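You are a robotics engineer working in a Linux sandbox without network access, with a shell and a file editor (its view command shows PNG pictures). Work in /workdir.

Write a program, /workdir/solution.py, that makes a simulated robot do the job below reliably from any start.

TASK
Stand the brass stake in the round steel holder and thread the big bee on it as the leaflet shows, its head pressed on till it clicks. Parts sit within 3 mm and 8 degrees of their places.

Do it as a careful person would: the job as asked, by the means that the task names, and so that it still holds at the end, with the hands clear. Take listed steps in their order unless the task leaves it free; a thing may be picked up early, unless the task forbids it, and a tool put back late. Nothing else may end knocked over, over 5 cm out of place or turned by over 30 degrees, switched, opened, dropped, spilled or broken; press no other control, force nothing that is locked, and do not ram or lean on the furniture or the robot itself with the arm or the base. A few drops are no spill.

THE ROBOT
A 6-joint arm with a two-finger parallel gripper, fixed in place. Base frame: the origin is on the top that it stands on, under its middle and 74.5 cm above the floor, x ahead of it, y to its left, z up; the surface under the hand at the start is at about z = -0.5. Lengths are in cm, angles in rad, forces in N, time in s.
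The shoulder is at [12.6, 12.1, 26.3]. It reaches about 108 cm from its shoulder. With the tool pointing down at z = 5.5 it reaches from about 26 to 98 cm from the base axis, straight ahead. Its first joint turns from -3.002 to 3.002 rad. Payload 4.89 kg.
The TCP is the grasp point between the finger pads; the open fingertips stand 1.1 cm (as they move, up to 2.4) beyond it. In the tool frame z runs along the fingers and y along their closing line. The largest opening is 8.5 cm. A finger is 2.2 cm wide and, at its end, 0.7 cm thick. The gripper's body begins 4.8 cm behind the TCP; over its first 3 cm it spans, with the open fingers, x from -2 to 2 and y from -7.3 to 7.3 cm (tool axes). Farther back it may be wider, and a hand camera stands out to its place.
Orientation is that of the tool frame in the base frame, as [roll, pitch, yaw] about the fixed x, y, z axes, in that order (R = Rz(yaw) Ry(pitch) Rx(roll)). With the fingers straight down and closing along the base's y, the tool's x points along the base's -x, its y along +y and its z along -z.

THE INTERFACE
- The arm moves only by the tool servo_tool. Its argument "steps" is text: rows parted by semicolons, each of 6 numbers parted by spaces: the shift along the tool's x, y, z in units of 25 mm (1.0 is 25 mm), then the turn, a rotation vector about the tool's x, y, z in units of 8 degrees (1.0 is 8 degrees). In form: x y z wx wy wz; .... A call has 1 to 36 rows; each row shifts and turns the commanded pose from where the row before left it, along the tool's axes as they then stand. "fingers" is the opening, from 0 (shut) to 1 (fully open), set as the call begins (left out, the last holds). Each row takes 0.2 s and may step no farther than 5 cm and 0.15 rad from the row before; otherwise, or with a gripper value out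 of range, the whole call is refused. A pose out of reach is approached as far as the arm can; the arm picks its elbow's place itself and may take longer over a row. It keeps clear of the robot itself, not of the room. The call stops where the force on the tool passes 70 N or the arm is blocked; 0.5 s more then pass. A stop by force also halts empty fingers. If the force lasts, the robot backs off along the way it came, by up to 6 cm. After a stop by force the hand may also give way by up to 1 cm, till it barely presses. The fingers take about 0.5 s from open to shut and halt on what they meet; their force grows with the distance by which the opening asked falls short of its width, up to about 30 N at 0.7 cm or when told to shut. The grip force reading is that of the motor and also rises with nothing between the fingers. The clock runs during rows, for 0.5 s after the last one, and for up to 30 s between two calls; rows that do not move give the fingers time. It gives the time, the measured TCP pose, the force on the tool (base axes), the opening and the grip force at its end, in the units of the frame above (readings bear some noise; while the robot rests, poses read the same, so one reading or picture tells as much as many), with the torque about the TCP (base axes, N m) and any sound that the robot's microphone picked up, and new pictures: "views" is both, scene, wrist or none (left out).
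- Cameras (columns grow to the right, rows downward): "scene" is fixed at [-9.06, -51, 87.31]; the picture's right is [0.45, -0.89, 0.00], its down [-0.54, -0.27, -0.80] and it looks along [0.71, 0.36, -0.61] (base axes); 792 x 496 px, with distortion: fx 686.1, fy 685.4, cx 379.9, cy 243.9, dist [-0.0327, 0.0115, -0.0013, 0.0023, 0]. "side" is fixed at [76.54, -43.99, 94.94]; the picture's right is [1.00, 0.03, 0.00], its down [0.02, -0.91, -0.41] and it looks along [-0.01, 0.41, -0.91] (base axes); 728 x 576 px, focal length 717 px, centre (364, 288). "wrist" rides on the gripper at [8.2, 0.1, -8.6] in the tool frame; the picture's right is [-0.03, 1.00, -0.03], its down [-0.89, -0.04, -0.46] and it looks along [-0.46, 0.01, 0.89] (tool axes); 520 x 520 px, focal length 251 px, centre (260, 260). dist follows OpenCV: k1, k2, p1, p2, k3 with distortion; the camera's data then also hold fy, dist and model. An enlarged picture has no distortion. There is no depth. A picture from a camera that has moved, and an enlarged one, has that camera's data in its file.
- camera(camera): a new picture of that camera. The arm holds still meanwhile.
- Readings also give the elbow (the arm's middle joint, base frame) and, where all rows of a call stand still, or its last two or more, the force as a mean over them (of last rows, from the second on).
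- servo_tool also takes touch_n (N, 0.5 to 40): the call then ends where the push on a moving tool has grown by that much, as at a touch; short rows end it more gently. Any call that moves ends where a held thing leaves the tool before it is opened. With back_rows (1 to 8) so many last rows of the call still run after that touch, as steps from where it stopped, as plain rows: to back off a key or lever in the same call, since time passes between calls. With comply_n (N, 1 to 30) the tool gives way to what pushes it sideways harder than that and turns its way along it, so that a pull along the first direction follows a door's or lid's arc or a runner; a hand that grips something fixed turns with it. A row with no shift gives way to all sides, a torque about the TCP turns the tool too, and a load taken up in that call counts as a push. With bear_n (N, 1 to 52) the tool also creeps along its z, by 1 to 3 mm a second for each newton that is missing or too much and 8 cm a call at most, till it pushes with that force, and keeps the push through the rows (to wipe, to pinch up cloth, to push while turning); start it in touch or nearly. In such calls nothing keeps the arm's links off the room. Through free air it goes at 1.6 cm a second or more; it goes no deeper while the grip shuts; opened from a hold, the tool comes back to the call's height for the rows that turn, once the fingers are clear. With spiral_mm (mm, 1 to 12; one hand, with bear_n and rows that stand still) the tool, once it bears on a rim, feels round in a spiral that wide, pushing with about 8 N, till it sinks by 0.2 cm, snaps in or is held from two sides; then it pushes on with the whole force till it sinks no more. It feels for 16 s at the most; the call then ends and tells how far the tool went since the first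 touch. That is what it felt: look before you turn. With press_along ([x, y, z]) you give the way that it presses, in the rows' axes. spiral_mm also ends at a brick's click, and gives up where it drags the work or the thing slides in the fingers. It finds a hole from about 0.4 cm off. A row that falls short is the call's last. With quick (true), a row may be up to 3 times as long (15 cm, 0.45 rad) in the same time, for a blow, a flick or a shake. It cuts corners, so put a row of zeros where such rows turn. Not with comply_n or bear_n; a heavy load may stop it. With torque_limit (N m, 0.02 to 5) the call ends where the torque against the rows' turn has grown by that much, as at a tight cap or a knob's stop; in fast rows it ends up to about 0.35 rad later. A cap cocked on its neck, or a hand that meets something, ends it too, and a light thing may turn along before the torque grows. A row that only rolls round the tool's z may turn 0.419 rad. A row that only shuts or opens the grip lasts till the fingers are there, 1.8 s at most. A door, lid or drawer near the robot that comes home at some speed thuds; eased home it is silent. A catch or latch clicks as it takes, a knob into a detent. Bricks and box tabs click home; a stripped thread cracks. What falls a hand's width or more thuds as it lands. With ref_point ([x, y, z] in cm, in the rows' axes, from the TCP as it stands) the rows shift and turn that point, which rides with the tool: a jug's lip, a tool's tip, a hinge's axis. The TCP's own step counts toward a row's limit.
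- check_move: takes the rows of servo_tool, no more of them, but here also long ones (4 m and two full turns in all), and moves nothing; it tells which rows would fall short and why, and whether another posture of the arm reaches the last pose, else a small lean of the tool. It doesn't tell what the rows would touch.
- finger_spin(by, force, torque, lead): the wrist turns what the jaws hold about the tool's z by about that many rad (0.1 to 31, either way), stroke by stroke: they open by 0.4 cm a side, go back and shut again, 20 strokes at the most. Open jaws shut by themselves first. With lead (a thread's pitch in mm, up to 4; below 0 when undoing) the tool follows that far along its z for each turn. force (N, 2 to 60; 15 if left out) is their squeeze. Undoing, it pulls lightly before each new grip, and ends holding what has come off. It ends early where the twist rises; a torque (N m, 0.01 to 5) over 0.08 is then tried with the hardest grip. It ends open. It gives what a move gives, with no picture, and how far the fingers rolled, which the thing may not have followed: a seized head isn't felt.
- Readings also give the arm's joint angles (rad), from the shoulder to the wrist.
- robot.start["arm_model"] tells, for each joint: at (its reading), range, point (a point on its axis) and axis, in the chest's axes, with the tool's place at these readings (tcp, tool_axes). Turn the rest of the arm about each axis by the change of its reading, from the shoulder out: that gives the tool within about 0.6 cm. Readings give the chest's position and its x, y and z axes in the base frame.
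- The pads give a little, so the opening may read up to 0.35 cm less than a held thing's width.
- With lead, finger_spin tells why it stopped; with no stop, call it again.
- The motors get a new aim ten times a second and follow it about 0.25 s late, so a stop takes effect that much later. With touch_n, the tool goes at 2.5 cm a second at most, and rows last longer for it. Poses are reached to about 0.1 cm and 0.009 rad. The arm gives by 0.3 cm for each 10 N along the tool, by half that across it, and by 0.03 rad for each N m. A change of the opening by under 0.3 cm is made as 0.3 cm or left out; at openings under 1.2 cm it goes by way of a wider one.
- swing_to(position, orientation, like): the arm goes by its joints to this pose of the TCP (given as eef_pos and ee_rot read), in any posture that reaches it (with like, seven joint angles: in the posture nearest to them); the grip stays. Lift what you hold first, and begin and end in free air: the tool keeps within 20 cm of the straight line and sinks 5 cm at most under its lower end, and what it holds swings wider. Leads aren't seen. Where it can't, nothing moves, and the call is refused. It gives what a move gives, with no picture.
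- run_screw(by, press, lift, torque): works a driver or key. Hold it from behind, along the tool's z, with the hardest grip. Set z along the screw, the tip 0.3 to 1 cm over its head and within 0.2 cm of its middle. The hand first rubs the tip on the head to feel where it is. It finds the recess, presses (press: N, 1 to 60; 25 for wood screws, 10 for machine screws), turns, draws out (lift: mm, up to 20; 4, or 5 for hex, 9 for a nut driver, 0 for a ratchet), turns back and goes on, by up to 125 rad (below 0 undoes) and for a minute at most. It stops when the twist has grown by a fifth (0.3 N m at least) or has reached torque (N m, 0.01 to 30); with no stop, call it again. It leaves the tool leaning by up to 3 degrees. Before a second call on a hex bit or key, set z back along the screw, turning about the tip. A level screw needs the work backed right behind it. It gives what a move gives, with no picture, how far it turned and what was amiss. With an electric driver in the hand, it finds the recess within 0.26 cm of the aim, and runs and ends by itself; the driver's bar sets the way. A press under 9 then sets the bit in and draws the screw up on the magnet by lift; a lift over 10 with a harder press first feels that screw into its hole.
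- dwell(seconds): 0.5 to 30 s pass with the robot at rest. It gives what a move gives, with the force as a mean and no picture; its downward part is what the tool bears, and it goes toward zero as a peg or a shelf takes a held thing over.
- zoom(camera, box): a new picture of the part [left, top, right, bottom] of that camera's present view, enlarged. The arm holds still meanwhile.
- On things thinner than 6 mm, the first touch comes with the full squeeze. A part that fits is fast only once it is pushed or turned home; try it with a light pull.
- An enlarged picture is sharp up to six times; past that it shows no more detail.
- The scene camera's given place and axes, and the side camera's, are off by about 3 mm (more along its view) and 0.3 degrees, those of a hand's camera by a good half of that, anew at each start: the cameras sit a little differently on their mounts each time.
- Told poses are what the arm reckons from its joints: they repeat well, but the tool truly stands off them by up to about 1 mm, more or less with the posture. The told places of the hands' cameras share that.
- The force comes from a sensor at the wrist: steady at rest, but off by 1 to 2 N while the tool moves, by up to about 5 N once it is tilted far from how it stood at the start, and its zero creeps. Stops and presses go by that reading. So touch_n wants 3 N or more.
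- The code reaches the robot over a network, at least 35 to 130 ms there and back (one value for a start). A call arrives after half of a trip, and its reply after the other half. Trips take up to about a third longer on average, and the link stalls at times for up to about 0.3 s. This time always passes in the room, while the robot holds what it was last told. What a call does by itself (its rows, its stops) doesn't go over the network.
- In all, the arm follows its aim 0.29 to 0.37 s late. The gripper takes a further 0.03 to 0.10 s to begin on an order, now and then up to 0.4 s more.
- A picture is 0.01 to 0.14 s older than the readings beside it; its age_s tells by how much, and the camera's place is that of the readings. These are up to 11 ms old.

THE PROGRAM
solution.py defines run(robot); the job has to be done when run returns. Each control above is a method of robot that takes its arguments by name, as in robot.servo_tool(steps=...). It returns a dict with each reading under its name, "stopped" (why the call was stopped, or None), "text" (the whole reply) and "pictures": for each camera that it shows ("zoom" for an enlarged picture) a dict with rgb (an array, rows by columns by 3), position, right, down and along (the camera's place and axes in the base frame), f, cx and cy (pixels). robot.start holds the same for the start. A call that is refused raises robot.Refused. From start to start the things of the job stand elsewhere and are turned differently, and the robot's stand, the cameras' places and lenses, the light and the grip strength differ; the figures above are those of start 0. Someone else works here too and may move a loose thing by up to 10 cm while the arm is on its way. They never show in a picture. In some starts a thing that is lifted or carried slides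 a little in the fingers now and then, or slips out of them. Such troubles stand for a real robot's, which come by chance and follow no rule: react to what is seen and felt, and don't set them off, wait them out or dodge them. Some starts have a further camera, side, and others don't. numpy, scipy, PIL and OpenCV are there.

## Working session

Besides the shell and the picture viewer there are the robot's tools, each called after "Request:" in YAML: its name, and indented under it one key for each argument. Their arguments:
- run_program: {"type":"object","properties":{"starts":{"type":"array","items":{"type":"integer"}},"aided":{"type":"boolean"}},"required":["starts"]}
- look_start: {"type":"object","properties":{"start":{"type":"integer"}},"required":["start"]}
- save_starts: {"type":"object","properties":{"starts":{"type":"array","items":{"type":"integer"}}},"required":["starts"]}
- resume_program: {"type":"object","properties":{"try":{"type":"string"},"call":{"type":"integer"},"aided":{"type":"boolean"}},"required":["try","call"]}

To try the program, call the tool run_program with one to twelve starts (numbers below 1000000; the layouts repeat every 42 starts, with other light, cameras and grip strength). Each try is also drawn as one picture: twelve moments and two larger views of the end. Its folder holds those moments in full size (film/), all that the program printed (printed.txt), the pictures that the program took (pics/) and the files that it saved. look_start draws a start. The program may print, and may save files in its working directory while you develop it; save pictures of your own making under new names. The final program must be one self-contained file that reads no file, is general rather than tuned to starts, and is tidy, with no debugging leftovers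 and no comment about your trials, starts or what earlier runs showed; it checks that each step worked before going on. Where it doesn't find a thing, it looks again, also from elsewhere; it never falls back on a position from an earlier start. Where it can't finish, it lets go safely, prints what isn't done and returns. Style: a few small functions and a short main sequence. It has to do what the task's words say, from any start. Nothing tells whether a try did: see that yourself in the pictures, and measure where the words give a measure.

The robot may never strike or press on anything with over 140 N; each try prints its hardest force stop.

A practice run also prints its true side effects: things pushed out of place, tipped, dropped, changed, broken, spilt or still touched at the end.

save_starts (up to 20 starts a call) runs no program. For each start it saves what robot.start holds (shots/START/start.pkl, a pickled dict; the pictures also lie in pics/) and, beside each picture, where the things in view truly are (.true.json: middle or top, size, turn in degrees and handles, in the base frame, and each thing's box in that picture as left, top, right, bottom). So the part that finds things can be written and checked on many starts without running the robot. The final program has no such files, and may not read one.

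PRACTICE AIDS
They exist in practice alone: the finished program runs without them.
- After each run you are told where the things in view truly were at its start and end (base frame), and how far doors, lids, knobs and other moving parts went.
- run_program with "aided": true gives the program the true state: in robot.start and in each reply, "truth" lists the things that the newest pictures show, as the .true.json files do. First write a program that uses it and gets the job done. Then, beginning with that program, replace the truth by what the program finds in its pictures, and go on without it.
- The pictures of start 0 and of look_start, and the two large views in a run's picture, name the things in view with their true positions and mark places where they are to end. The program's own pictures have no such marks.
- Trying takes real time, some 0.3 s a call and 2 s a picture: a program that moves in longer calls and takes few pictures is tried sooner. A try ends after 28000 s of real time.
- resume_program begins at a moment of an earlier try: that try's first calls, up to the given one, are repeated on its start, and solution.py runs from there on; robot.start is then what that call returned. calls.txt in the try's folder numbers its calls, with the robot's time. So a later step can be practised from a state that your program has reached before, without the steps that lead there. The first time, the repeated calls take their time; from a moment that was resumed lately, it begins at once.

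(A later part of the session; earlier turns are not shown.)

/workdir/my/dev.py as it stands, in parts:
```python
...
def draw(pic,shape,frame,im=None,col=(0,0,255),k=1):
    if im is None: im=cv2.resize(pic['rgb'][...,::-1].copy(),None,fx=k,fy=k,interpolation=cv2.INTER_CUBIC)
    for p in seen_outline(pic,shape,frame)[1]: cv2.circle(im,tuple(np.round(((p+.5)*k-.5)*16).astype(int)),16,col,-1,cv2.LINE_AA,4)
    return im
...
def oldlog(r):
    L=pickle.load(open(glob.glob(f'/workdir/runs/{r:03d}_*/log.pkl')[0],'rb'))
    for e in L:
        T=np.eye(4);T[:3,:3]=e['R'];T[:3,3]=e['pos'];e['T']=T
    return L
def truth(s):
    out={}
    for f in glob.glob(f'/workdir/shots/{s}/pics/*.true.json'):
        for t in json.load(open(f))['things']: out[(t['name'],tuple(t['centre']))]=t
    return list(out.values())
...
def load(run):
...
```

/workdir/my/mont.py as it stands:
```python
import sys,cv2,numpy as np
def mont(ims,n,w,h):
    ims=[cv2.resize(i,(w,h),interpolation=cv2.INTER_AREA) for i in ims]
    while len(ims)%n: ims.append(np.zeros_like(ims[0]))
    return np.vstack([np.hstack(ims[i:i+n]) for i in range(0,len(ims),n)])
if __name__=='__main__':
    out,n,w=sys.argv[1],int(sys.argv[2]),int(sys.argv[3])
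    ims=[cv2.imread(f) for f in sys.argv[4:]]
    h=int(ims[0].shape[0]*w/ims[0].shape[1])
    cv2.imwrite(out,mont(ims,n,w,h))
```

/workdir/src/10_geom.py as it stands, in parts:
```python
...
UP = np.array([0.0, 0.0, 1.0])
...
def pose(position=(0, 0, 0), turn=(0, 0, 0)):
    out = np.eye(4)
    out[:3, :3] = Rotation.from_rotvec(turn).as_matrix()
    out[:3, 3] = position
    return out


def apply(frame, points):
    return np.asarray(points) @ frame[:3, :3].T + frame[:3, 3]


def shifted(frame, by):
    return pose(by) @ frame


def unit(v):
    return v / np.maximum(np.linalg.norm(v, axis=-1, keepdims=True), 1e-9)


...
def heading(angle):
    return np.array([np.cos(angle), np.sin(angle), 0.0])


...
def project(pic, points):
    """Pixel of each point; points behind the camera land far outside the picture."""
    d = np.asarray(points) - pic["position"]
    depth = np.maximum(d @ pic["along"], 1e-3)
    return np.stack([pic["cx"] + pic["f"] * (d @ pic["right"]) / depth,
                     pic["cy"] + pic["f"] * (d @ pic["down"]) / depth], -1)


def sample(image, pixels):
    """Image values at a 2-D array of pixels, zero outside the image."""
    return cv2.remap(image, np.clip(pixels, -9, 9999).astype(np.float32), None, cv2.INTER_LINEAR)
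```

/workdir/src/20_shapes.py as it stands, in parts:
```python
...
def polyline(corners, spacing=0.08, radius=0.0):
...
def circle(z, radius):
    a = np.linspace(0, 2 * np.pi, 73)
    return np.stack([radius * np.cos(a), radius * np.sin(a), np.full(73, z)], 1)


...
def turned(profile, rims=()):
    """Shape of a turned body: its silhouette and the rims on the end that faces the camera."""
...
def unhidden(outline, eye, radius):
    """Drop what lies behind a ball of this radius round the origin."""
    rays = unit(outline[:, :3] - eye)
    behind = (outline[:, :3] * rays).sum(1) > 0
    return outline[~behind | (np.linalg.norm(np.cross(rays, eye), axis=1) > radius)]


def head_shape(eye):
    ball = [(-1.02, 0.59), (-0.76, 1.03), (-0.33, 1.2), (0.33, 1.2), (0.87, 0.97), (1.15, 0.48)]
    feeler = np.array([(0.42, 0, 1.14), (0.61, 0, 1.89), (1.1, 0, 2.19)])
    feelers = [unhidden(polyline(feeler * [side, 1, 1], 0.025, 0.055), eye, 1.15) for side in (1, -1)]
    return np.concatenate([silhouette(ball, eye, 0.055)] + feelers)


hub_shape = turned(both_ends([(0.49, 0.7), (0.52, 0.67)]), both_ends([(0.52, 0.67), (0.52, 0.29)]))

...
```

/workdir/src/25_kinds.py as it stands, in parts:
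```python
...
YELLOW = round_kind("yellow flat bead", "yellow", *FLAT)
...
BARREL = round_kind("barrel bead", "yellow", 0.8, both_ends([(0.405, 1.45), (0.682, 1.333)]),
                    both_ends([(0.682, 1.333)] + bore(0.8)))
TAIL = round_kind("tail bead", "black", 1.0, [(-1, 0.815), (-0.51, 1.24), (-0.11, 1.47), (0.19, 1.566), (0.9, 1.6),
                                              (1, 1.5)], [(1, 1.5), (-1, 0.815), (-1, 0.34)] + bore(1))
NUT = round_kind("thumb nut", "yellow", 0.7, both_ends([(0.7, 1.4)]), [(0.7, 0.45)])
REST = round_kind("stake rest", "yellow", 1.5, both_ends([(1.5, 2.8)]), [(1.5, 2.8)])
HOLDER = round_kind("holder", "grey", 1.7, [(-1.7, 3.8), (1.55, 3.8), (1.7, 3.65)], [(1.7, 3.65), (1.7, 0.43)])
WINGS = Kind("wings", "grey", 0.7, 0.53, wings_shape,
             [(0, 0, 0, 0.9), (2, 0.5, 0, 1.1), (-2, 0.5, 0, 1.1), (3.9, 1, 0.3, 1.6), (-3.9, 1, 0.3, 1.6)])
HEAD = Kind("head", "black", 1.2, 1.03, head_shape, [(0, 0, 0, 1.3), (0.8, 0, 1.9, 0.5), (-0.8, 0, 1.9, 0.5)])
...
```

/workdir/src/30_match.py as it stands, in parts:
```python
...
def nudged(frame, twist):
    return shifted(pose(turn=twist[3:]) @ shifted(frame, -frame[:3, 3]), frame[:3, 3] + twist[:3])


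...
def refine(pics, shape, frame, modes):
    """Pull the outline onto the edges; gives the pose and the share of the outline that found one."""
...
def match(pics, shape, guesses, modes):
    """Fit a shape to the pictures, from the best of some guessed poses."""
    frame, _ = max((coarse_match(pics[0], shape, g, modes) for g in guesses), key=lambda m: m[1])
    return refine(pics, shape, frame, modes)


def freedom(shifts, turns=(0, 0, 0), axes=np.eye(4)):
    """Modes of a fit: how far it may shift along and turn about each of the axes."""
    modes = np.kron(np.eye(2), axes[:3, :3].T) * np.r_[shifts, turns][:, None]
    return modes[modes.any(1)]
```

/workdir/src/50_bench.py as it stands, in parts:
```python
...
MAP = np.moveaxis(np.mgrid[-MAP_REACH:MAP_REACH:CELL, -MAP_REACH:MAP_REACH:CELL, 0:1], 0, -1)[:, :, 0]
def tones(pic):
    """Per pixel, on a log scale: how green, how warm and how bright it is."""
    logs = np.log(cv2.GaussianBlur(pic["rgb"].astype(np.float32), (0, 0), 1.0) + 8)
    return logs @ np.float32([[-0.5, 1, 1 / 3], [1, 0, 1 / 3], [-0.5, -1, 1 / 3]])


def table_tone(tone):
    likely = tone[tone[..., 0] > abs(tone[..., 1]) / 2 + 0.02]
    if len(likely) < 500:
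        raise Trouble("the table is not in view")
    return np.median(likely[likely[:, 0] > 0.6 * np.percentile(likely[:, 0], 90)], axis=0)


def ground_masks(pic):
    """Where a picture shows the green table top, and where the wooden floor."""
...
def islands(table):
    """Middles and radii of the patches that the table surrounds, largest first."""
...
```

View /workdir/my/a.png

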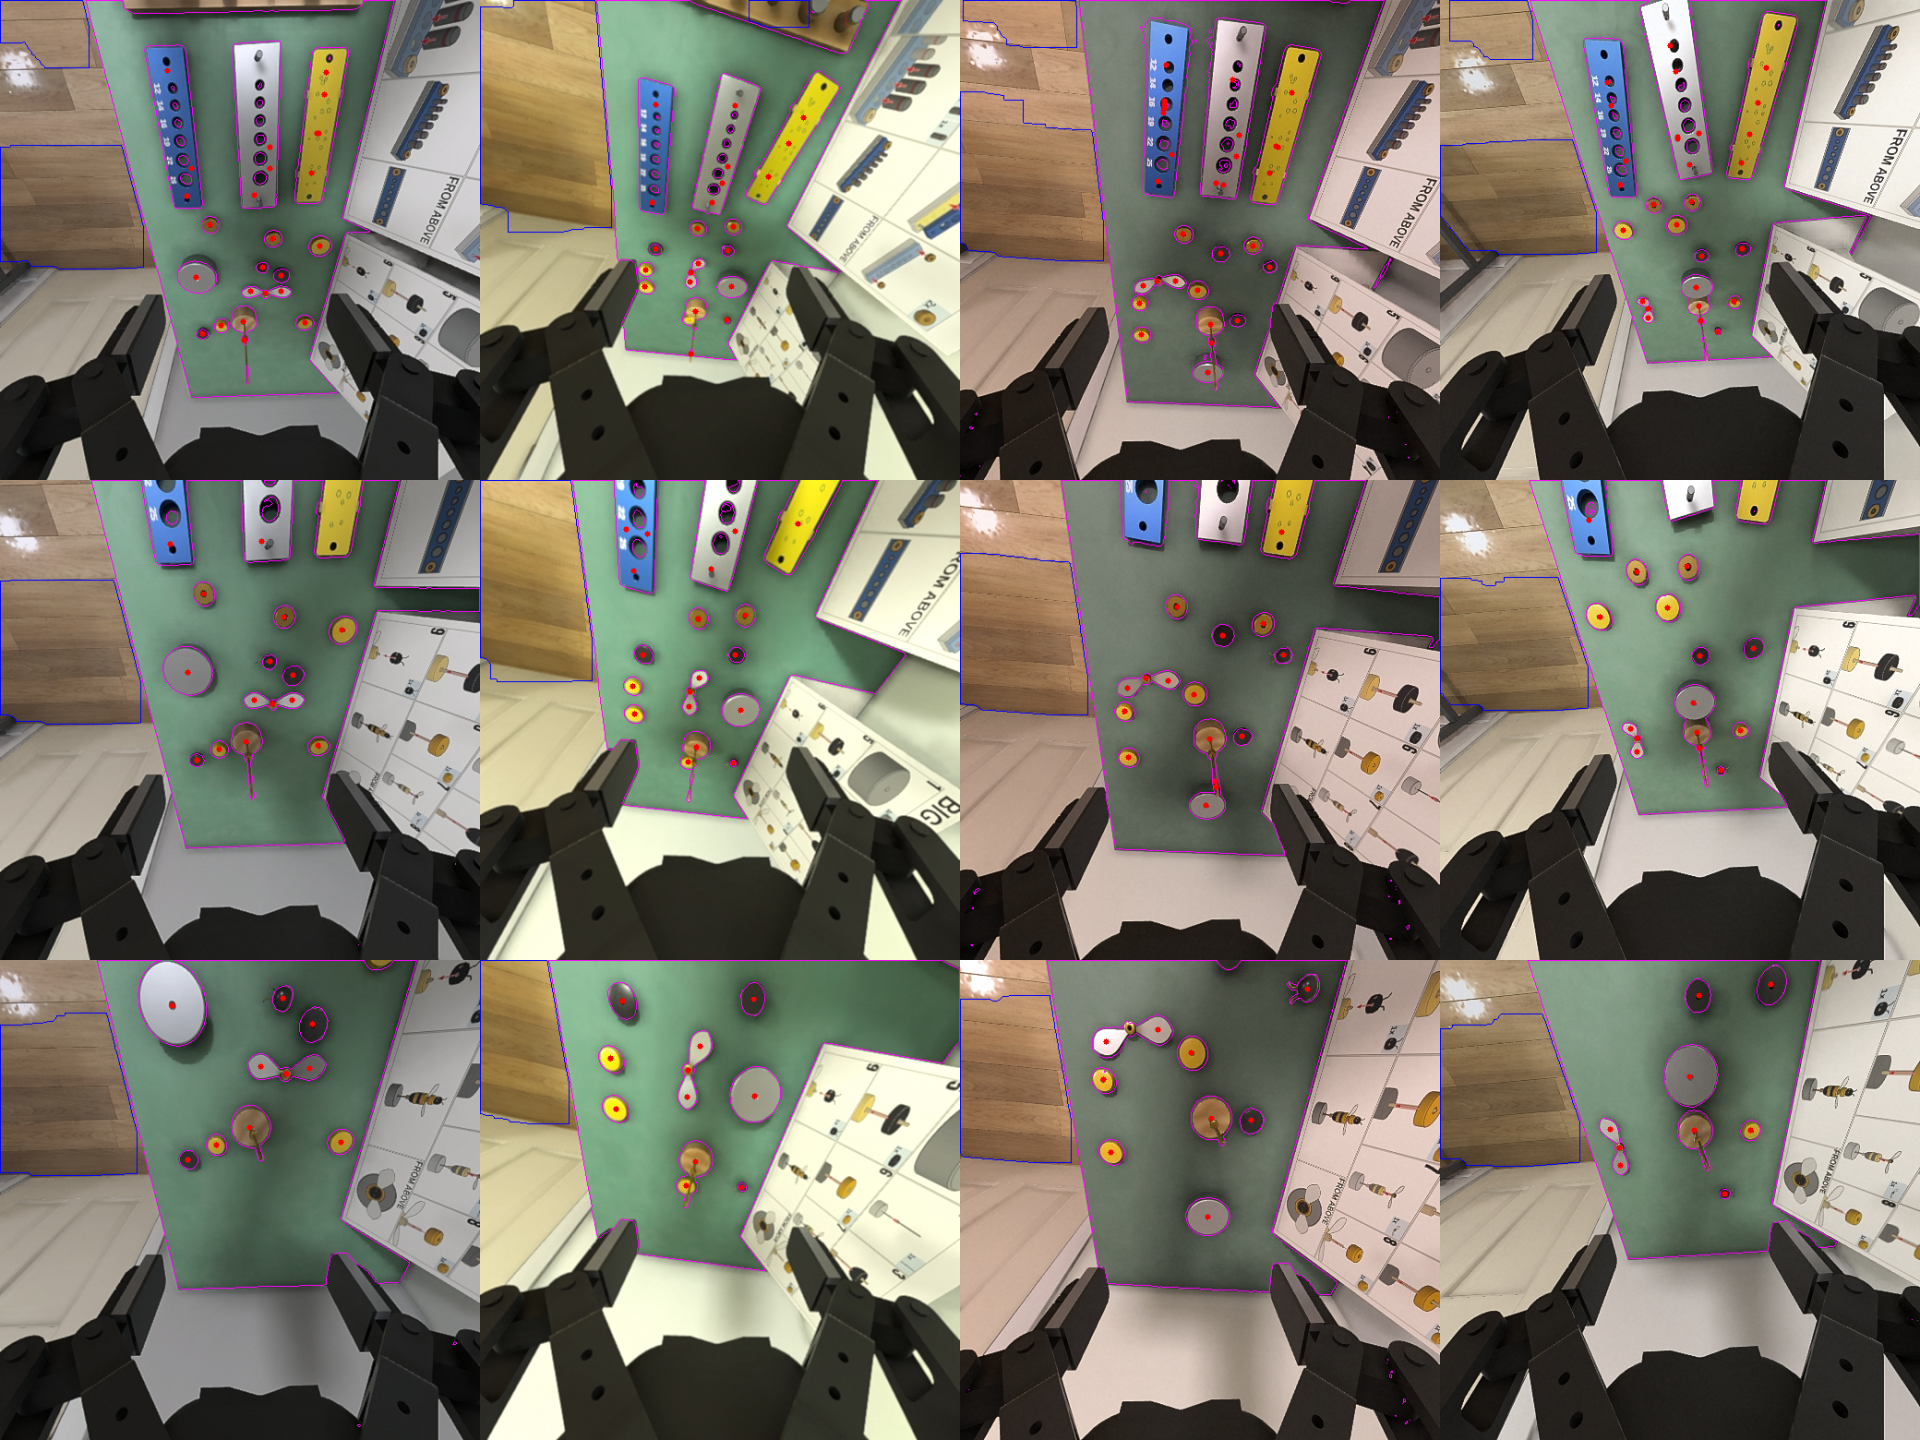

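```bash
cd /workdir/my && cat > t5.py <<'E'
from dev import *
KINDS=[YELLOW,BARREL,TAIL,NUT,REST,HOLDER,WINGS,HEAD]
def guesses(kind,spot,z):
    turns=[pose(turn=a*UP) for a in np.arange(0,6.28,np.pi/12)]
    if kind is WINGS: return [shifted(t,spot+(z+.53)*UP)@pose((x,-.9,0)) for t in turns for x in(3.7,-3.7)]
    if kind is HEAD: return [shifted(t,spot+(z+1.2)*UP)@pose(turn=(np.pi/2,0,0)) for t in turns]+[shifted(t,spot+(z+1.03)*UP) for t in turns[:12]]
    return [pose(spot+(z+kind.half)*UP)]
rows=[];ims={}
for s in (2,5,7,10,12,14,23,35):
    L=load(f'013_start{s}');T=truth(s)
    for n,k,r in L:
        if n!='zoom':continue
        p=r['pictures']['zoom']
        if k['box']==[0,0,520,520]:
            ref=table_tone(tones(p));I=islands(sample(ground_masks(p)[0],project(p,MAP+.5*UP)));continue
        if k['box'][2]-k['box'][0]>105 and abs(k['box'][1]-290)<45 and abs(k['box'][0]+k['box'][2]-520)>120: continue
        try: spot,size=min(I,key=lambda i:np.linalg.norm(project(p,i[0]+.5*UP)-260))
        except NameError: continue
        if np.linalg.norm(project(p,spot+.5*UP)-260)>30: continue
        t=min(T,key=lambda t:np.linalg.norm(np.array(t['centre'][:2])-spot[:2]));d=np.linalg.norm(np.array(t['centre'][:2])-spot[:2])
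        name=t['name'] if d<(4.5 if 'wings' in t['name'] else 1.5) else 'x'
        if name in('can strip','guide plate','cutter die','strip rest'): name='x'
        c=np.median(sample(tones(p),project(p,spot+.5*UP+np.array([circle(0,size*f) for f in(.3,.5,.7)]))),axis=(0,1))-ref
        q=[]
        for kd in KINDS:
            if abs((1.2 if kd is WINGS else kd.radius)-size)>.8: q.append(0);continue
            F,qq=match([p],kd.shape,guesses(kd,spot,-.5),freedom((1.2,1.2,.4),(0,0,.2*(kd in(WINGS,HEAD)))));q.append(qq)
            if qq==max(q): best=draw(p,kd.shape,F)
        rows.append((name,s,size,c,np.array(q)))
        if max(q)>0: ims.setdefault(name,[]).append(best[140:380,140:380] if 'wings' not in name else best)
for r in sorted(rows,key=lambda r:(r[0],r[3][1]>.5)):
    if r[0]!='x' or r[4].max()>.33: print(r[0][-10:],r[1],'%.1f'%r[2],*['%.2f'%v for v in r[3]],'|',*['%d'%(100*v) for v in r[4]])
cv2.imwrite('a.png',mont(sum([ims[n][:8]+[ims[n][0]*0]*(8-len(ims[n][:8])) for n in('thumb nut','barrel bead','bee head','tapered tail bead','wooden stake rest')],[]),8,240,240))
E
time python t5.py
```

```text
arrel bead 2 1.4 0.32 1.46 0.32 | 21 85 38 72 0 0 18 33
arrel bead 5 1.4 0.64 2.02 0.11 | 33 89 33 60 0 0 14 42
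arrel bead 7 1.5 0.37 1.36 0.40 | 41 93 36 65 0 0 14 31
arrel bead 10 1.5 0.47 1.53 0.36 | 47 90 39 62 0 0 14 43
arrel bead 12 1.6 0.32 1.42 0.60 | 32 88 34 56 0 0 11 29
arrel bead 14 1.4 0.29 1.22 0.30 | 36 94 46 69 0 0 11 42
arrel bead 23 1.5 0.44 1.84 0.25 | 34 91 41 65 0 0 11 29
arrel bead 35 1.5 0.50 1.69 0.20 | 42 94 40 63 0 0 8 32
bee head 2 0.8 -0.19 0.08 -0.60 | 0 23 20 31 0 0 9 81
bee head 5 0.6 -0.21 0.15 -0.31 | 0 0 0 0 0 0 9 73
bee head 7 0.9 -0.14 0.10 -0.34 | 0 30 30 24 0 0 10 44
bee head 10 0.9 -0.11 0.15 -0.47 | 0 18 9 17 0 0 12 61
bee head 12 0.9 -0.19 0.03 -0.55 | 0 26 15 19 0 0 8 61
bee head 14 0.8 -0.16 0.08 -0.39 | 0 22 0 29 0 0 7 78
bee head 23 0.9 -0.21 0.04 -0.41 | 0 20 12 22 0 0 6 30
bee head 35 0.8 -0.17 0.13 -0.64 | 0 24 0 22 0 0 15 62
rass stake 5 3.0 -0.08 0.88 0.17 | 0 0 0 0 78 0 0 0
rass stake 7 2.8 -0.02 0.70 0.22 | 0 0 0 0 95 0 0 0
rass stake 10 3.0 -0.04 0.66 0.41 | 0 0 0 0 77 10 0 0
rass stake 12 3.0 -0.13 0.55 0.60 | 0 0 0 0 94 0 0 0
rass stake 14 2.8 -0.09 0.59 0.10 | 0 0 0 0 84 0 0 0
rass stake 23 3.0 -0.15 0.65 0.50 | 0 0 0 0 77 0 0 0
rass stake 35 2.9 -0.05 0.79 0.35 | 0 0 0 0 95 0 0 0
flat bead 2 1.4 -0.20 0.10 -0.61 | 75 22 33 25 0 0 17 13
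flat bead 5 1.2 -0.20 0.22 -0.66 | 80 26 24 28 0 0 12 16
flat bead 7 1.5 -0.13 0.12 -0.61 | 64 21 31 30 0 0 16 15
flat bead 10 1.4 -0.10 0.17 -0.75 | 41 12 8 19 0 0 17 19
flat bead 12 1.5 -0.19 0.05 -0.24 | 55 13 23 19 0 0 7 20
flat bead 14 1.4 -0.16 0.09 -0.60 | 83 26 35 27 0 0 5 11
flat bead 23 1.5 -0.20 0.07 -0.38 | 49 14 19 17 0 0 10 20
flat bead 35 1.4 -0.17 0.14 -0.71 | 72 19 21 27 0 0 12 19
flat bead 2 1.8 0.21 1.26 -0.03 | 95 26 31 26 0 0 15 17
flat bead 2 1.8 0.28 1.38 0.17 | 93 28 31 32 0 0 13 22
flat bead 5 1.9 0.42 1.66 0.19 | 82 31 33 50 0 0 39 26
flat bead 5 1.8 0.75 2.30 -0.00 | 91 27 35 29 0 0 12 21
flat bead 7 1.8 0.34 1.39 0.24 | 94 30 35 25 0 0 13 14
flat bead 7 1.8 0.42 1.48 0.29 | 93 24 40 27 0 0 11 18
flat bead 10 1.8 0.54 1.70 0.22 | 84 17 24 28 0 0 12 17
flat bead 10 1.8 0.51 1.60 0.27 | 81 20 25 32 0 0 15 15
flat bead 12 2.0 0.31 1.41 0.56 | 91 24 31 25 0 0 12 20
flat bead 12 1.8 0.36 1.49 0.45 | 92 21 37 22 0 0 9 11
flat bead 14 1.7 0.31 1.23 0.25 | 91 25 38 26 0 0 14 17
flat bead 14 1.7 0.34 1.32 0.16 | 82 18 36 27 0 0 15 12
flat bead 23 1.9 0.43 1.85 0.25 | 92 25 37 25 0 0 12 20
flat bead 23 1.9 0.31 1.61 0.30 | 91 28 37 23 0 0 17 12
flat bead 35 1.9 0.60 1.92 0.11 | 94 31 33 27 0 0 11 21
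flat bead 35 1.8 0.63 2.02 0.21 | 91 28 30 28 0 0 8 16
arge wings 2 1.4 -0.20 0.10 0.67 | 29 24 28 19 0 0 86 22
arge wings 2 1.4 -0.20 0.10 0.51 | 28 30 22 18 0 0 87 31
arge wings 5 1.3 -0.22 0.15 0.69 | 24 26 30 28 0 0 84 35
arge wings 5 1.3 -0.20 0.15 0.58 | 25 26 25 35 0 0 83 27
arge wings 7 1.4 -0.12 0.14 0.50 | 30 24 25 33 0 0 89 27
arge wings 7 1.4 -0.11 0.17 0.59 | 27 26 23 15 0 0 89 37
arge wings 10 1.4 -0.10 0.21 0.67 | 26 27 28 21 0 0 88 23
arge wings 10 1.4 -0.11 0.15 0.57 | 14 24 27 19 0 0 85 21
arge wings 12 1.6 -0.18 0.04 0.99 | 24 24 23 18 0 0 62 17
arge wings 12 1.5 -0.18 0.04 0.93 | 25 24 24 18 0 0 66 25
arge wings 14 1.3 -0.15 0.09 0.53 | 28 29 27 20 0 0 87 35
arge wings 14 1.2 -0.15 0.11 0.38 | 24 28 24 29 0 0 87 28
arge wings 23 1.4 -0.19 0.08 0.69 | 14 28 35 43 0 0 85 27
arge wings 23 1.3 -0.18 0.13 0.76 | 25 28 21 24 0 0 88 33
arge wings 35 1.4 -0.15 0.13 0.69 | 23 26 21 21 0 0 86 28
arge wings 35 1.4 -0.16 0.11 0.88 | 28 30 27 19 0 0 87 18
arge wings 2 0.8 -0.02 0.92 -0.16 | 0 13 0 9 0 0 15 19
arge wings 5 0.7 0.14 1.29 -0.32 | 0 6 0 18 0 0 15 27
arge wings 7 0.6 0.17 1.14 -0.03 | 0 0 0 18 0 0 14 35
arge wings 10 0.7 0.15 1.10 -0.09 | 0 10 0 10 0 0 13 28
arge wings 14 0.6 0.09 0.98 -0.20 | 0 0 0 14 0 0 14 29
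arge wings 23 0.6 0.16 1.23 0.02 | 0 0 0 16 0 0 15 15
arge wings 35 0.8 0.19 1.16 0.07 | 0 12 0 11 0 0 13 21
eel holder 2 3.8 -0.20 0.08 0.16 | 0 0 0 0 0 78 0 0
eel holder 5 3.7 -0.20 0.17 0.23 | 0 0 0 0 0 68 0 0
eel holder 10 3.8 -0.10 0.17 0.32 | 0 0 0 0 0 61 0 0
eel holder 12 4.0 -0.18 0.04 0.46 | 0 0 0 0 0 59 0 0
eel holder 14 3.8 -0.16 0.08 0.16 | 0 0 0 0 0 85 0 0
eel holder 23 3.9 -0.20 0.05 0.54 | 0 0 0 0 0 51 0 0
eel holder 35 3.8 -0.16 0.11 0.37 | 0 0 0 0 0 59 0 0
 tail bead 2 1.3 -0.20 0.08 -0.61 | 43 32 67 29 0 0 14 20
 tail bead 5 1.0 -0.18 0.26 -0.97 | 38 34 62 30 0 0 10 19
 tail bead 7 1.3 -0.11 0.17 -0.66 | 29 28 54 32 0 0 9 20
 tail bead 10 1.0 -0.11 0.18 -0.68 | 0 31 71 32 0 0 8 19
 tail bead 12 1.3 -0.19 0.03 -0.41 | 38 34 65 31 0 0 14 21
 tail bead 14 1.1 -0.15 0.12 -1.03 | 36 34 68 45 0 0 10 27
 tail bead 23 1.4 -0.20 0.05 -0.29 | 36 27 63 49 0 0 5 22
 tail bead 35 1.3 -0.16 0.14 -0.32 | 45 41 66 38 0 0 5 24
thumb nut 2 1.3 0.01 0.98 -0.21 | 30 58 44 69 0 0 10 37
thumb nut 2 1.3 0.00 0.96 -0.14 | 32 48 35 66 0 0 13 24
thumb nut 7 1.4 0.19 1.20 0.08 | 25 56 34 67 0 0 11 44
thumb nut 7 1.3 0.19 1.16 0.28 | 33 56 34 77 0 0 12 25
thumb nut 35 1.4 0.17 1.25 -0.06 | 29 57 43 69 0 0 10 33
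thumb nut 35 1.4 0.15 1.26 -0.22 | 30 56 41 70 0 0 13 25
stake rest 2 2.8 -0.15 0.56 0.16 | 0 0 0 0 93 0 0 0
x 5 1.0 -0.18 0.21 0.28 | 15 53 16 19 0 0 21 46
x 7 3.9 -0.13 0.07 0.52 | 0 0 0 0 0 73 0 0
x 14 0.9 -0.18 -0.85 -0.04 | 0 53 24 26 0 0 27 47
x 5 1.3 0.16 1.38 -0.34 | 34 45 37 71 0 0 11 25
x 5 1.3 0.16 1.37 -0.33 | 27 49 35 70 0 0 9 23
x 10 1.3 0.20 1.16 -0.09 | 21 45 33 70 0 0 9 25
x 10 1.3 0.19 1.15 -0.11 | 30 45 35 72 0 0 16 27
x 12 1.4 0.06 1.03 0.12 | 16 50 31 64 0 0 13 27
x 12 1.3 0.06 1.02 0.10 | 28 51 31 70 0 0 9 33
x 14 1.3 0.02 0.91 -0.08 | 26 62 45 77 0 0 13 43
x 14 1.2 0.03 0.91 -0.11 | 32 56 50 69 0 0 15 42
x 23 1.3 0.03 1.07 0.15 | 21 46 30 69 0 0 11 21
x 23 1.3 0.03 1.06 -0.04 | 16 42 32 67 0 0 8 19
real	3m37.303s
user	6m15.358s
sys	0m2.679s
```

View /workdir/my/a.png

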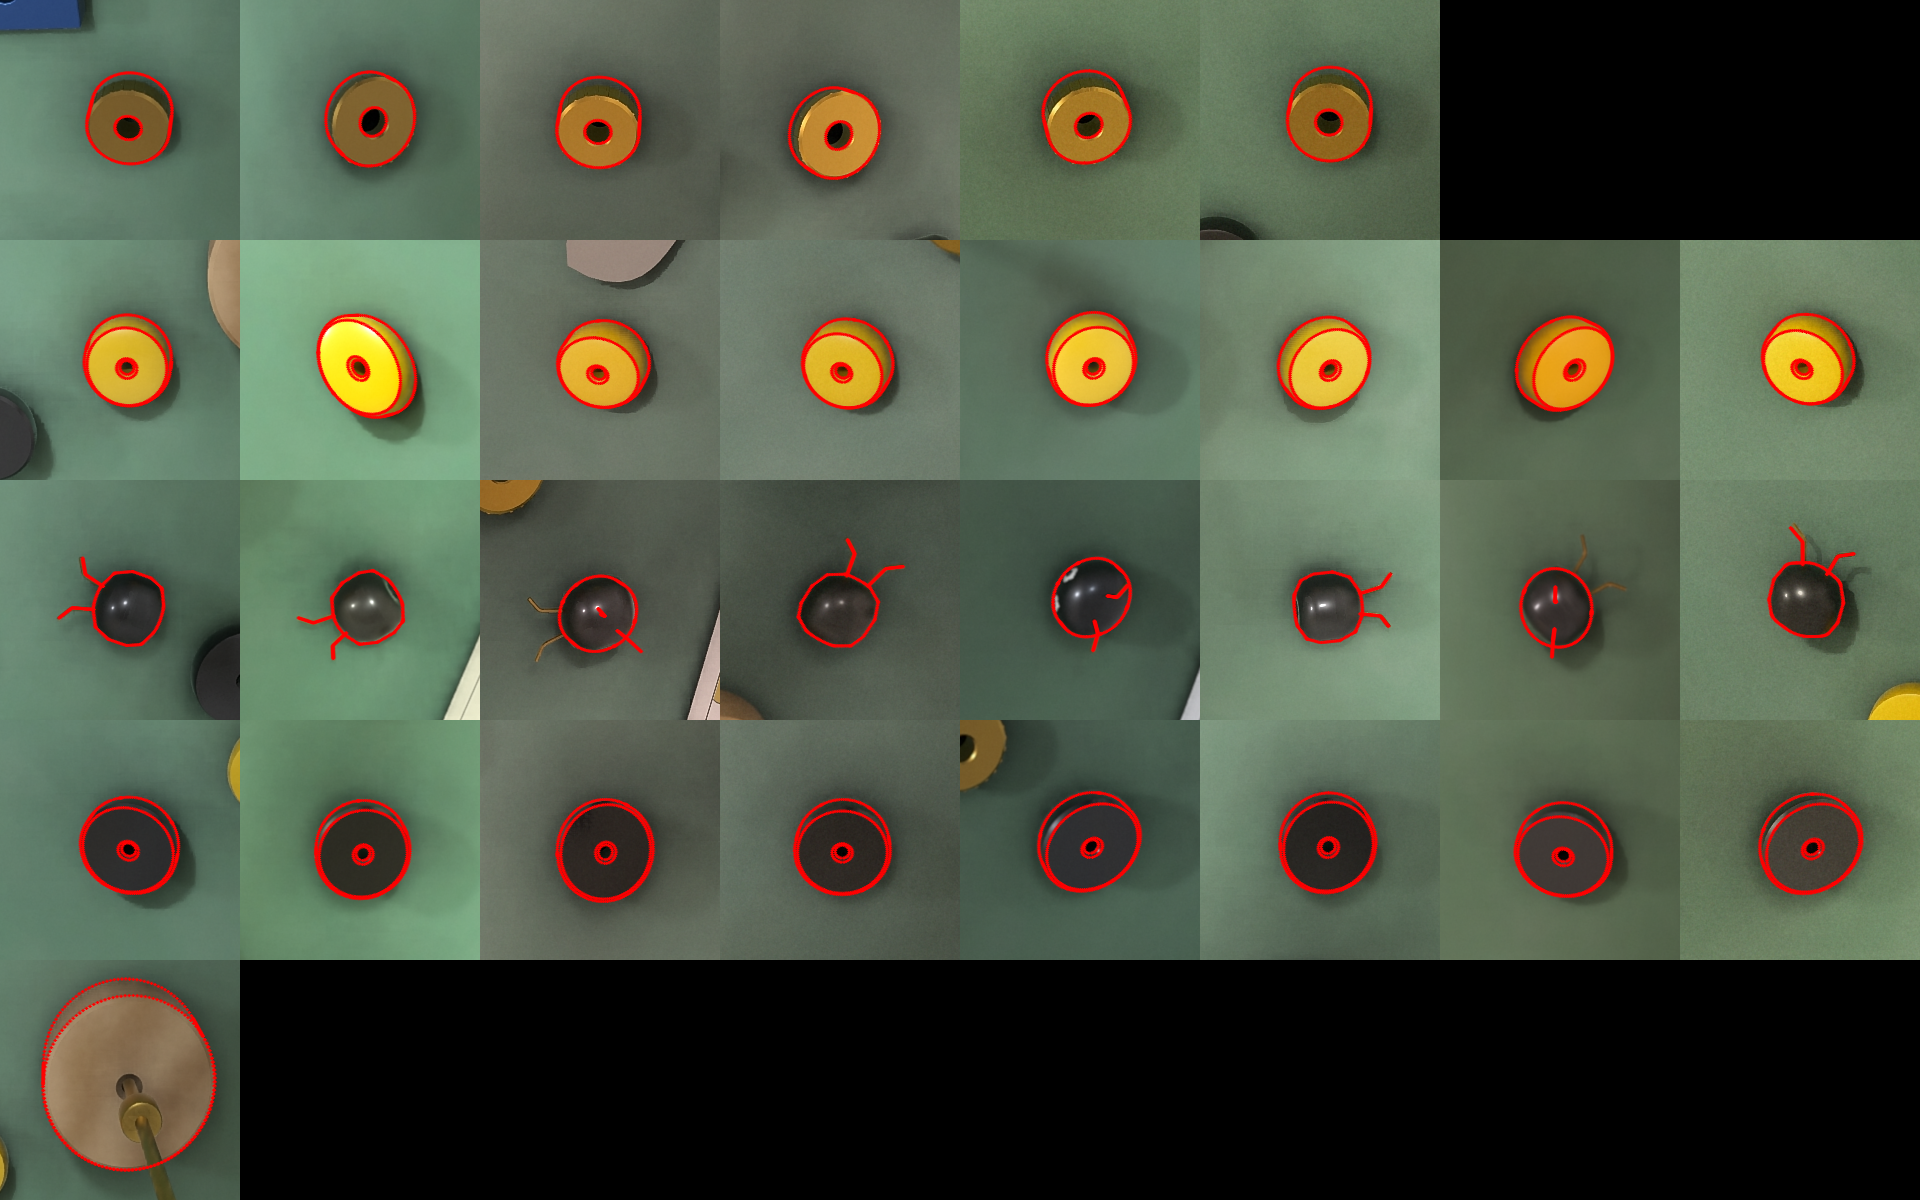

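```bash
cd /workdir && python - <<'E'
p='src/20_shapes.py';s=open(p).read()
a=s.index('def head_shape');b=s.index('hub_shape =')
s=s[:a]+'''FEELERS = np.concatenate([polyline([(0.42 * side, 0, 1.14), (0.61 * side, 0, 1.89), (1.1 * side, 0, 2.19)], 0.025, 0.055)
                          for side in (1, -1)])
EYES = np.concatenate([apply(pose(turn=a * UP) @ pose(turn=(np.pi / 2, 0, 0)), circle(1.24, 0.22)[:-1:6])
                       for a in (0.45, -0.45)])
ball_shape = turned([(1.2 * np.sin(a), 1.22 * np.cos(a)) for a in np.linspace(-1.3, 1.3, 9)])
skull_shape = turned([(-1.02, 0.59), (-0.76, 1.03), (-0.33, 1.2), (0.33, 1.2), (0.87, 0.97), (1.15, 0.48)])


def head_shape(eye):
    return np.concatenate([skull_shape(eye), unhidden(FEELERS, eye, 1.15)])


'''+s[b:]
open(p,'w').write(s)
E
cat > src/45_finding.py <<'E'
# ---------------------------------------------------------------- recognising things

def spun(frame, count):
    """A pose turned about the vertical in equal steps."""
    return [nudged(frame, np.r_[0, 0, 0, 0, 0, 2 * np.pi * i / count]) for i in range(count)]


ON_SIDE = pose(turn=(np.pi / 2, 0, 0))
HEAD_TURNS = np.array(spun(np.eye(4), 72) + [t for r in spun(np.eye(4), 30) for t in spun(ON_SIDE @ r, 90)])


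def head_pose(pic, centre):
    """The head at this place, standing or lying so that its brass feelers and white eyes fit the picture."""
    tone = tones(pic)
    size = int(0.4 * pic["f"] / np.linalg.norm(centre - pic["position"]))
    thin = cv2.dilate(cv2.morphologyEx(tone, cv2.MORPH_TOPHAT, np.ones((size, size))), np.ones((size // 8 * 2 + 1,) * 2))
    toward = unit(pic["position"] - centre)
    feelers, eyes = (points @ HEAD_TURNS[:, :3, :3].transpose(0, 2, 1) for points in (FEELERS[::3, :3], EYES))
    in_view = (feelers @ toward > 0) | (np.linalg.norm(np.cross(feelers, toward), axis=-1) > 1.2)
    brass = np.minimum(sample(thin, project(pic, centre + feelers))[..., 1] / 0.35, 1) - 0.4
    white = np.minimum(sample(thin, project(pic, centre + eyes))[..., 2] / 0.8, 1) - 0.45
    score = (brass * in_view).mean(1) + 0.5 * (white * (eyes @ toward > 0.2)).mean(1)
    return shifted(HEAD_TURNS[score.argmax()], centre)


E
cd my && cat > t6.py <<'E'
from dev import *
items=[]
for s in (2,5,7,10,12,14,23,35):
    L=load(f'013_start{s}');t=[t for t in truth(s) if 'bee head' in t['name']][0];c=np.array(t['centre']);c-=.6*(heading(np.radians(t['yaw']-90)) if t['tilt']>45 else UP)
    P=[r['pictures']['zoom'] for n,k,r in L if n=='zoom' and k['box'][2]-k['box'][0]<300]
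    items.append((min(P,key=lambda p:np.linalg.norm(project(p,c)-260)),c,t['yaw']))
for e in oldlog(10): items.append((e['pic'],np.array([74.1,-4.8,1.03]),0))
items.append((pickle.load(open('../runs/011_start0/log.pkl','rb'))[0]['pic'],np.array([83.3,-5.5,.7]),-157))
ims=[]
for p,c,y in items:
    t0=time.time()
    B,q0=match([p],ball_shape,[pose(c+[.3,-.3,0])],freedom((1,1,.3)))
    G=head_pose(p,B[:3,3]);F,q=refine([p],head_shape,G,np.r_[freedom((.2,.2,.1),(0,0,.1)),freedom((0,0,0),(0,0,.2),G)])
    print('%.2f %.2f'%(q0,q),F[:3,3]-c,y,Rotation.from_matrix(F[:3,:3]).as_euler('ZXZ',degrees=True).round(),'%.2fs'%(time.time()-t0))
    im=draw(p,head_shape,F)
    for e in EYES:
        if (F[:3,:3]@e)@unit(p['position']-c)>.2: cv2.circle(im,tuple(project(p,apply(F,e)).round().astype(int)),1,(0,255,0),-1)
    h=int(2.8*p['f']/np.linalg.norm(c-p['position']));ims.append(cv2.getRectSubPix(im,(2*h,2*h),tuple(project(p,F[:3,3]))))
cv2.imwrite('a.png',mont(ims,7,270,270))
E
python t6.py 2>&1 | grep -v -i gimbal
```

```text
0.78 0.87 [ 0.35  -0.279 -0.006] -107.0 [-107.   90.   -7.] 0.05s
0.68 0.77 [ 0.211  0.111 -0.157] 46.0 [45. 90. -2.] 0.05s
0.83 0.76 [ 0.251  0.099 -0.063] 25.0 [24. 90. -1.] 0.05s
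0.56 0.62 [ 0.213 -0.188 -0.048] -120.0 [-119.   90.   -1.] 0.05s
0.63 0.51 [-0.196  0.398 -0.123] -25.0 [-26.   0.   0.] 0.05s
0.69 0.78 [-0.057  0.037 -0.033] 173.0 [173.  90.   2.] 0.05s
0.59 0.66 [ 0.161 -0.04  -0.118] -154.0 [-153.   90.    6.] 0.05s
0.69 0.77 [-0.013 -0.175 -0.067] 169.0 [170.  90. -13.] 0.05s
0.53 0.76 [-0.165  0.414  0.064] 0 [0. 0. 0.] 0.09s
0.51 0.71 [-0.514  0.111  0.136] 0 [2. 0. 0.] 0.07s
0.57 0.61 [-0.329 -0.327  0.115] 0 [-179.    0.    0.] 0.08s
0.53 0.66 [-0.216 -0.285  0.172] 0 [-178.    0.    0.] 0.09s
0.85 0.67 [-0.136  0.121 -0.069] 0 [1. 0. 0.] 0.10s
0.51 0.74 [-0.064 -0.071  0.185] -157 [-157.   90.   -1.] 0.10s
```

View /workdir/my/a.png

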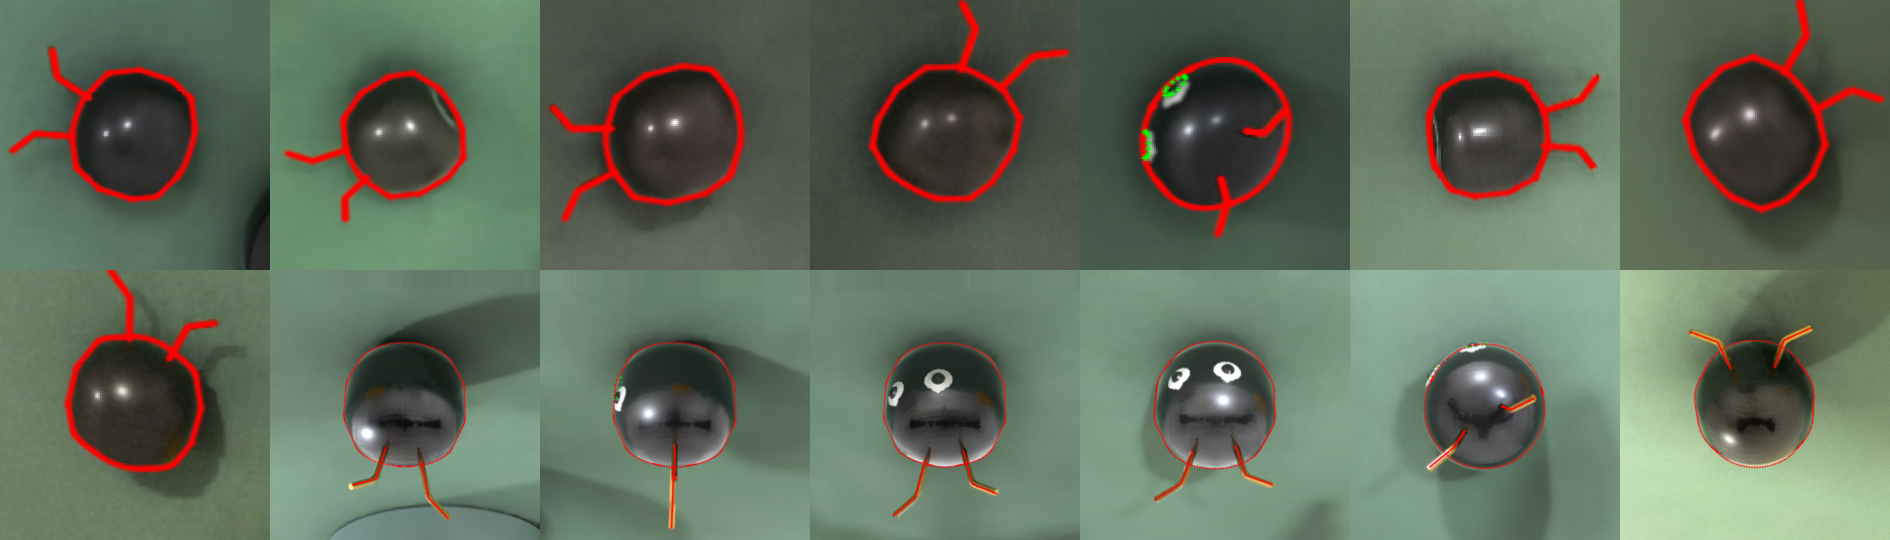

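```bash
cd /workdir/my && cat > t7.py <<'E'
from dev import *
for e in oldlog(10)[2:4]:
    p=e['pic'];c=np.array([74.1,-4.8,1.03]);B,_=match([p],ball_shape,[pose(c)],freedom((1,1,.3)))
    F,q=refine([p],head_shape,B,freedom((.2,.2,.1),(0,0,.1)))
    m=np.uint8((p['rgb'].min(2)>190));n,lab,st,ce=cv2.connectedComponentsWithStats(m)
    for i in range(1,n):
        if st[i,4]<200: continue
        v,u=np.nonzero(lab==i);d=unit(p['along']+(u[:,None]-p['cx'])/p['f']*p['right']+(v[:,None]-p['cy'])/p['f']*p['down']);o=p['position']-F[:3,3]
        b=d@o;P=o+d*(-b-np.sqrt(np.maximum(b*b-o@o+1.22**2,0)))[:,None];P=P@F[:3,:3];print(st[i,4],P.mean(0),np.linalg.norm(P-P.mean(0),axis=1).mean())
E
python t7.py
```

```text
401 [-0.461 -1.07   0.348] 0.09103343613884109
305 [ 0.436 -1.086  0.322] 0.11361515123618421
263 [0.161 0.362 1.136] 0.18865207633745978
850 [-0.49  -1.073  0.254] 0.17569514398489552
614 [ 0.421 -1.099  0.275] 0.1560704295238387
408 [-0.371 -0.874  0.761] 0.08084185276592115
```

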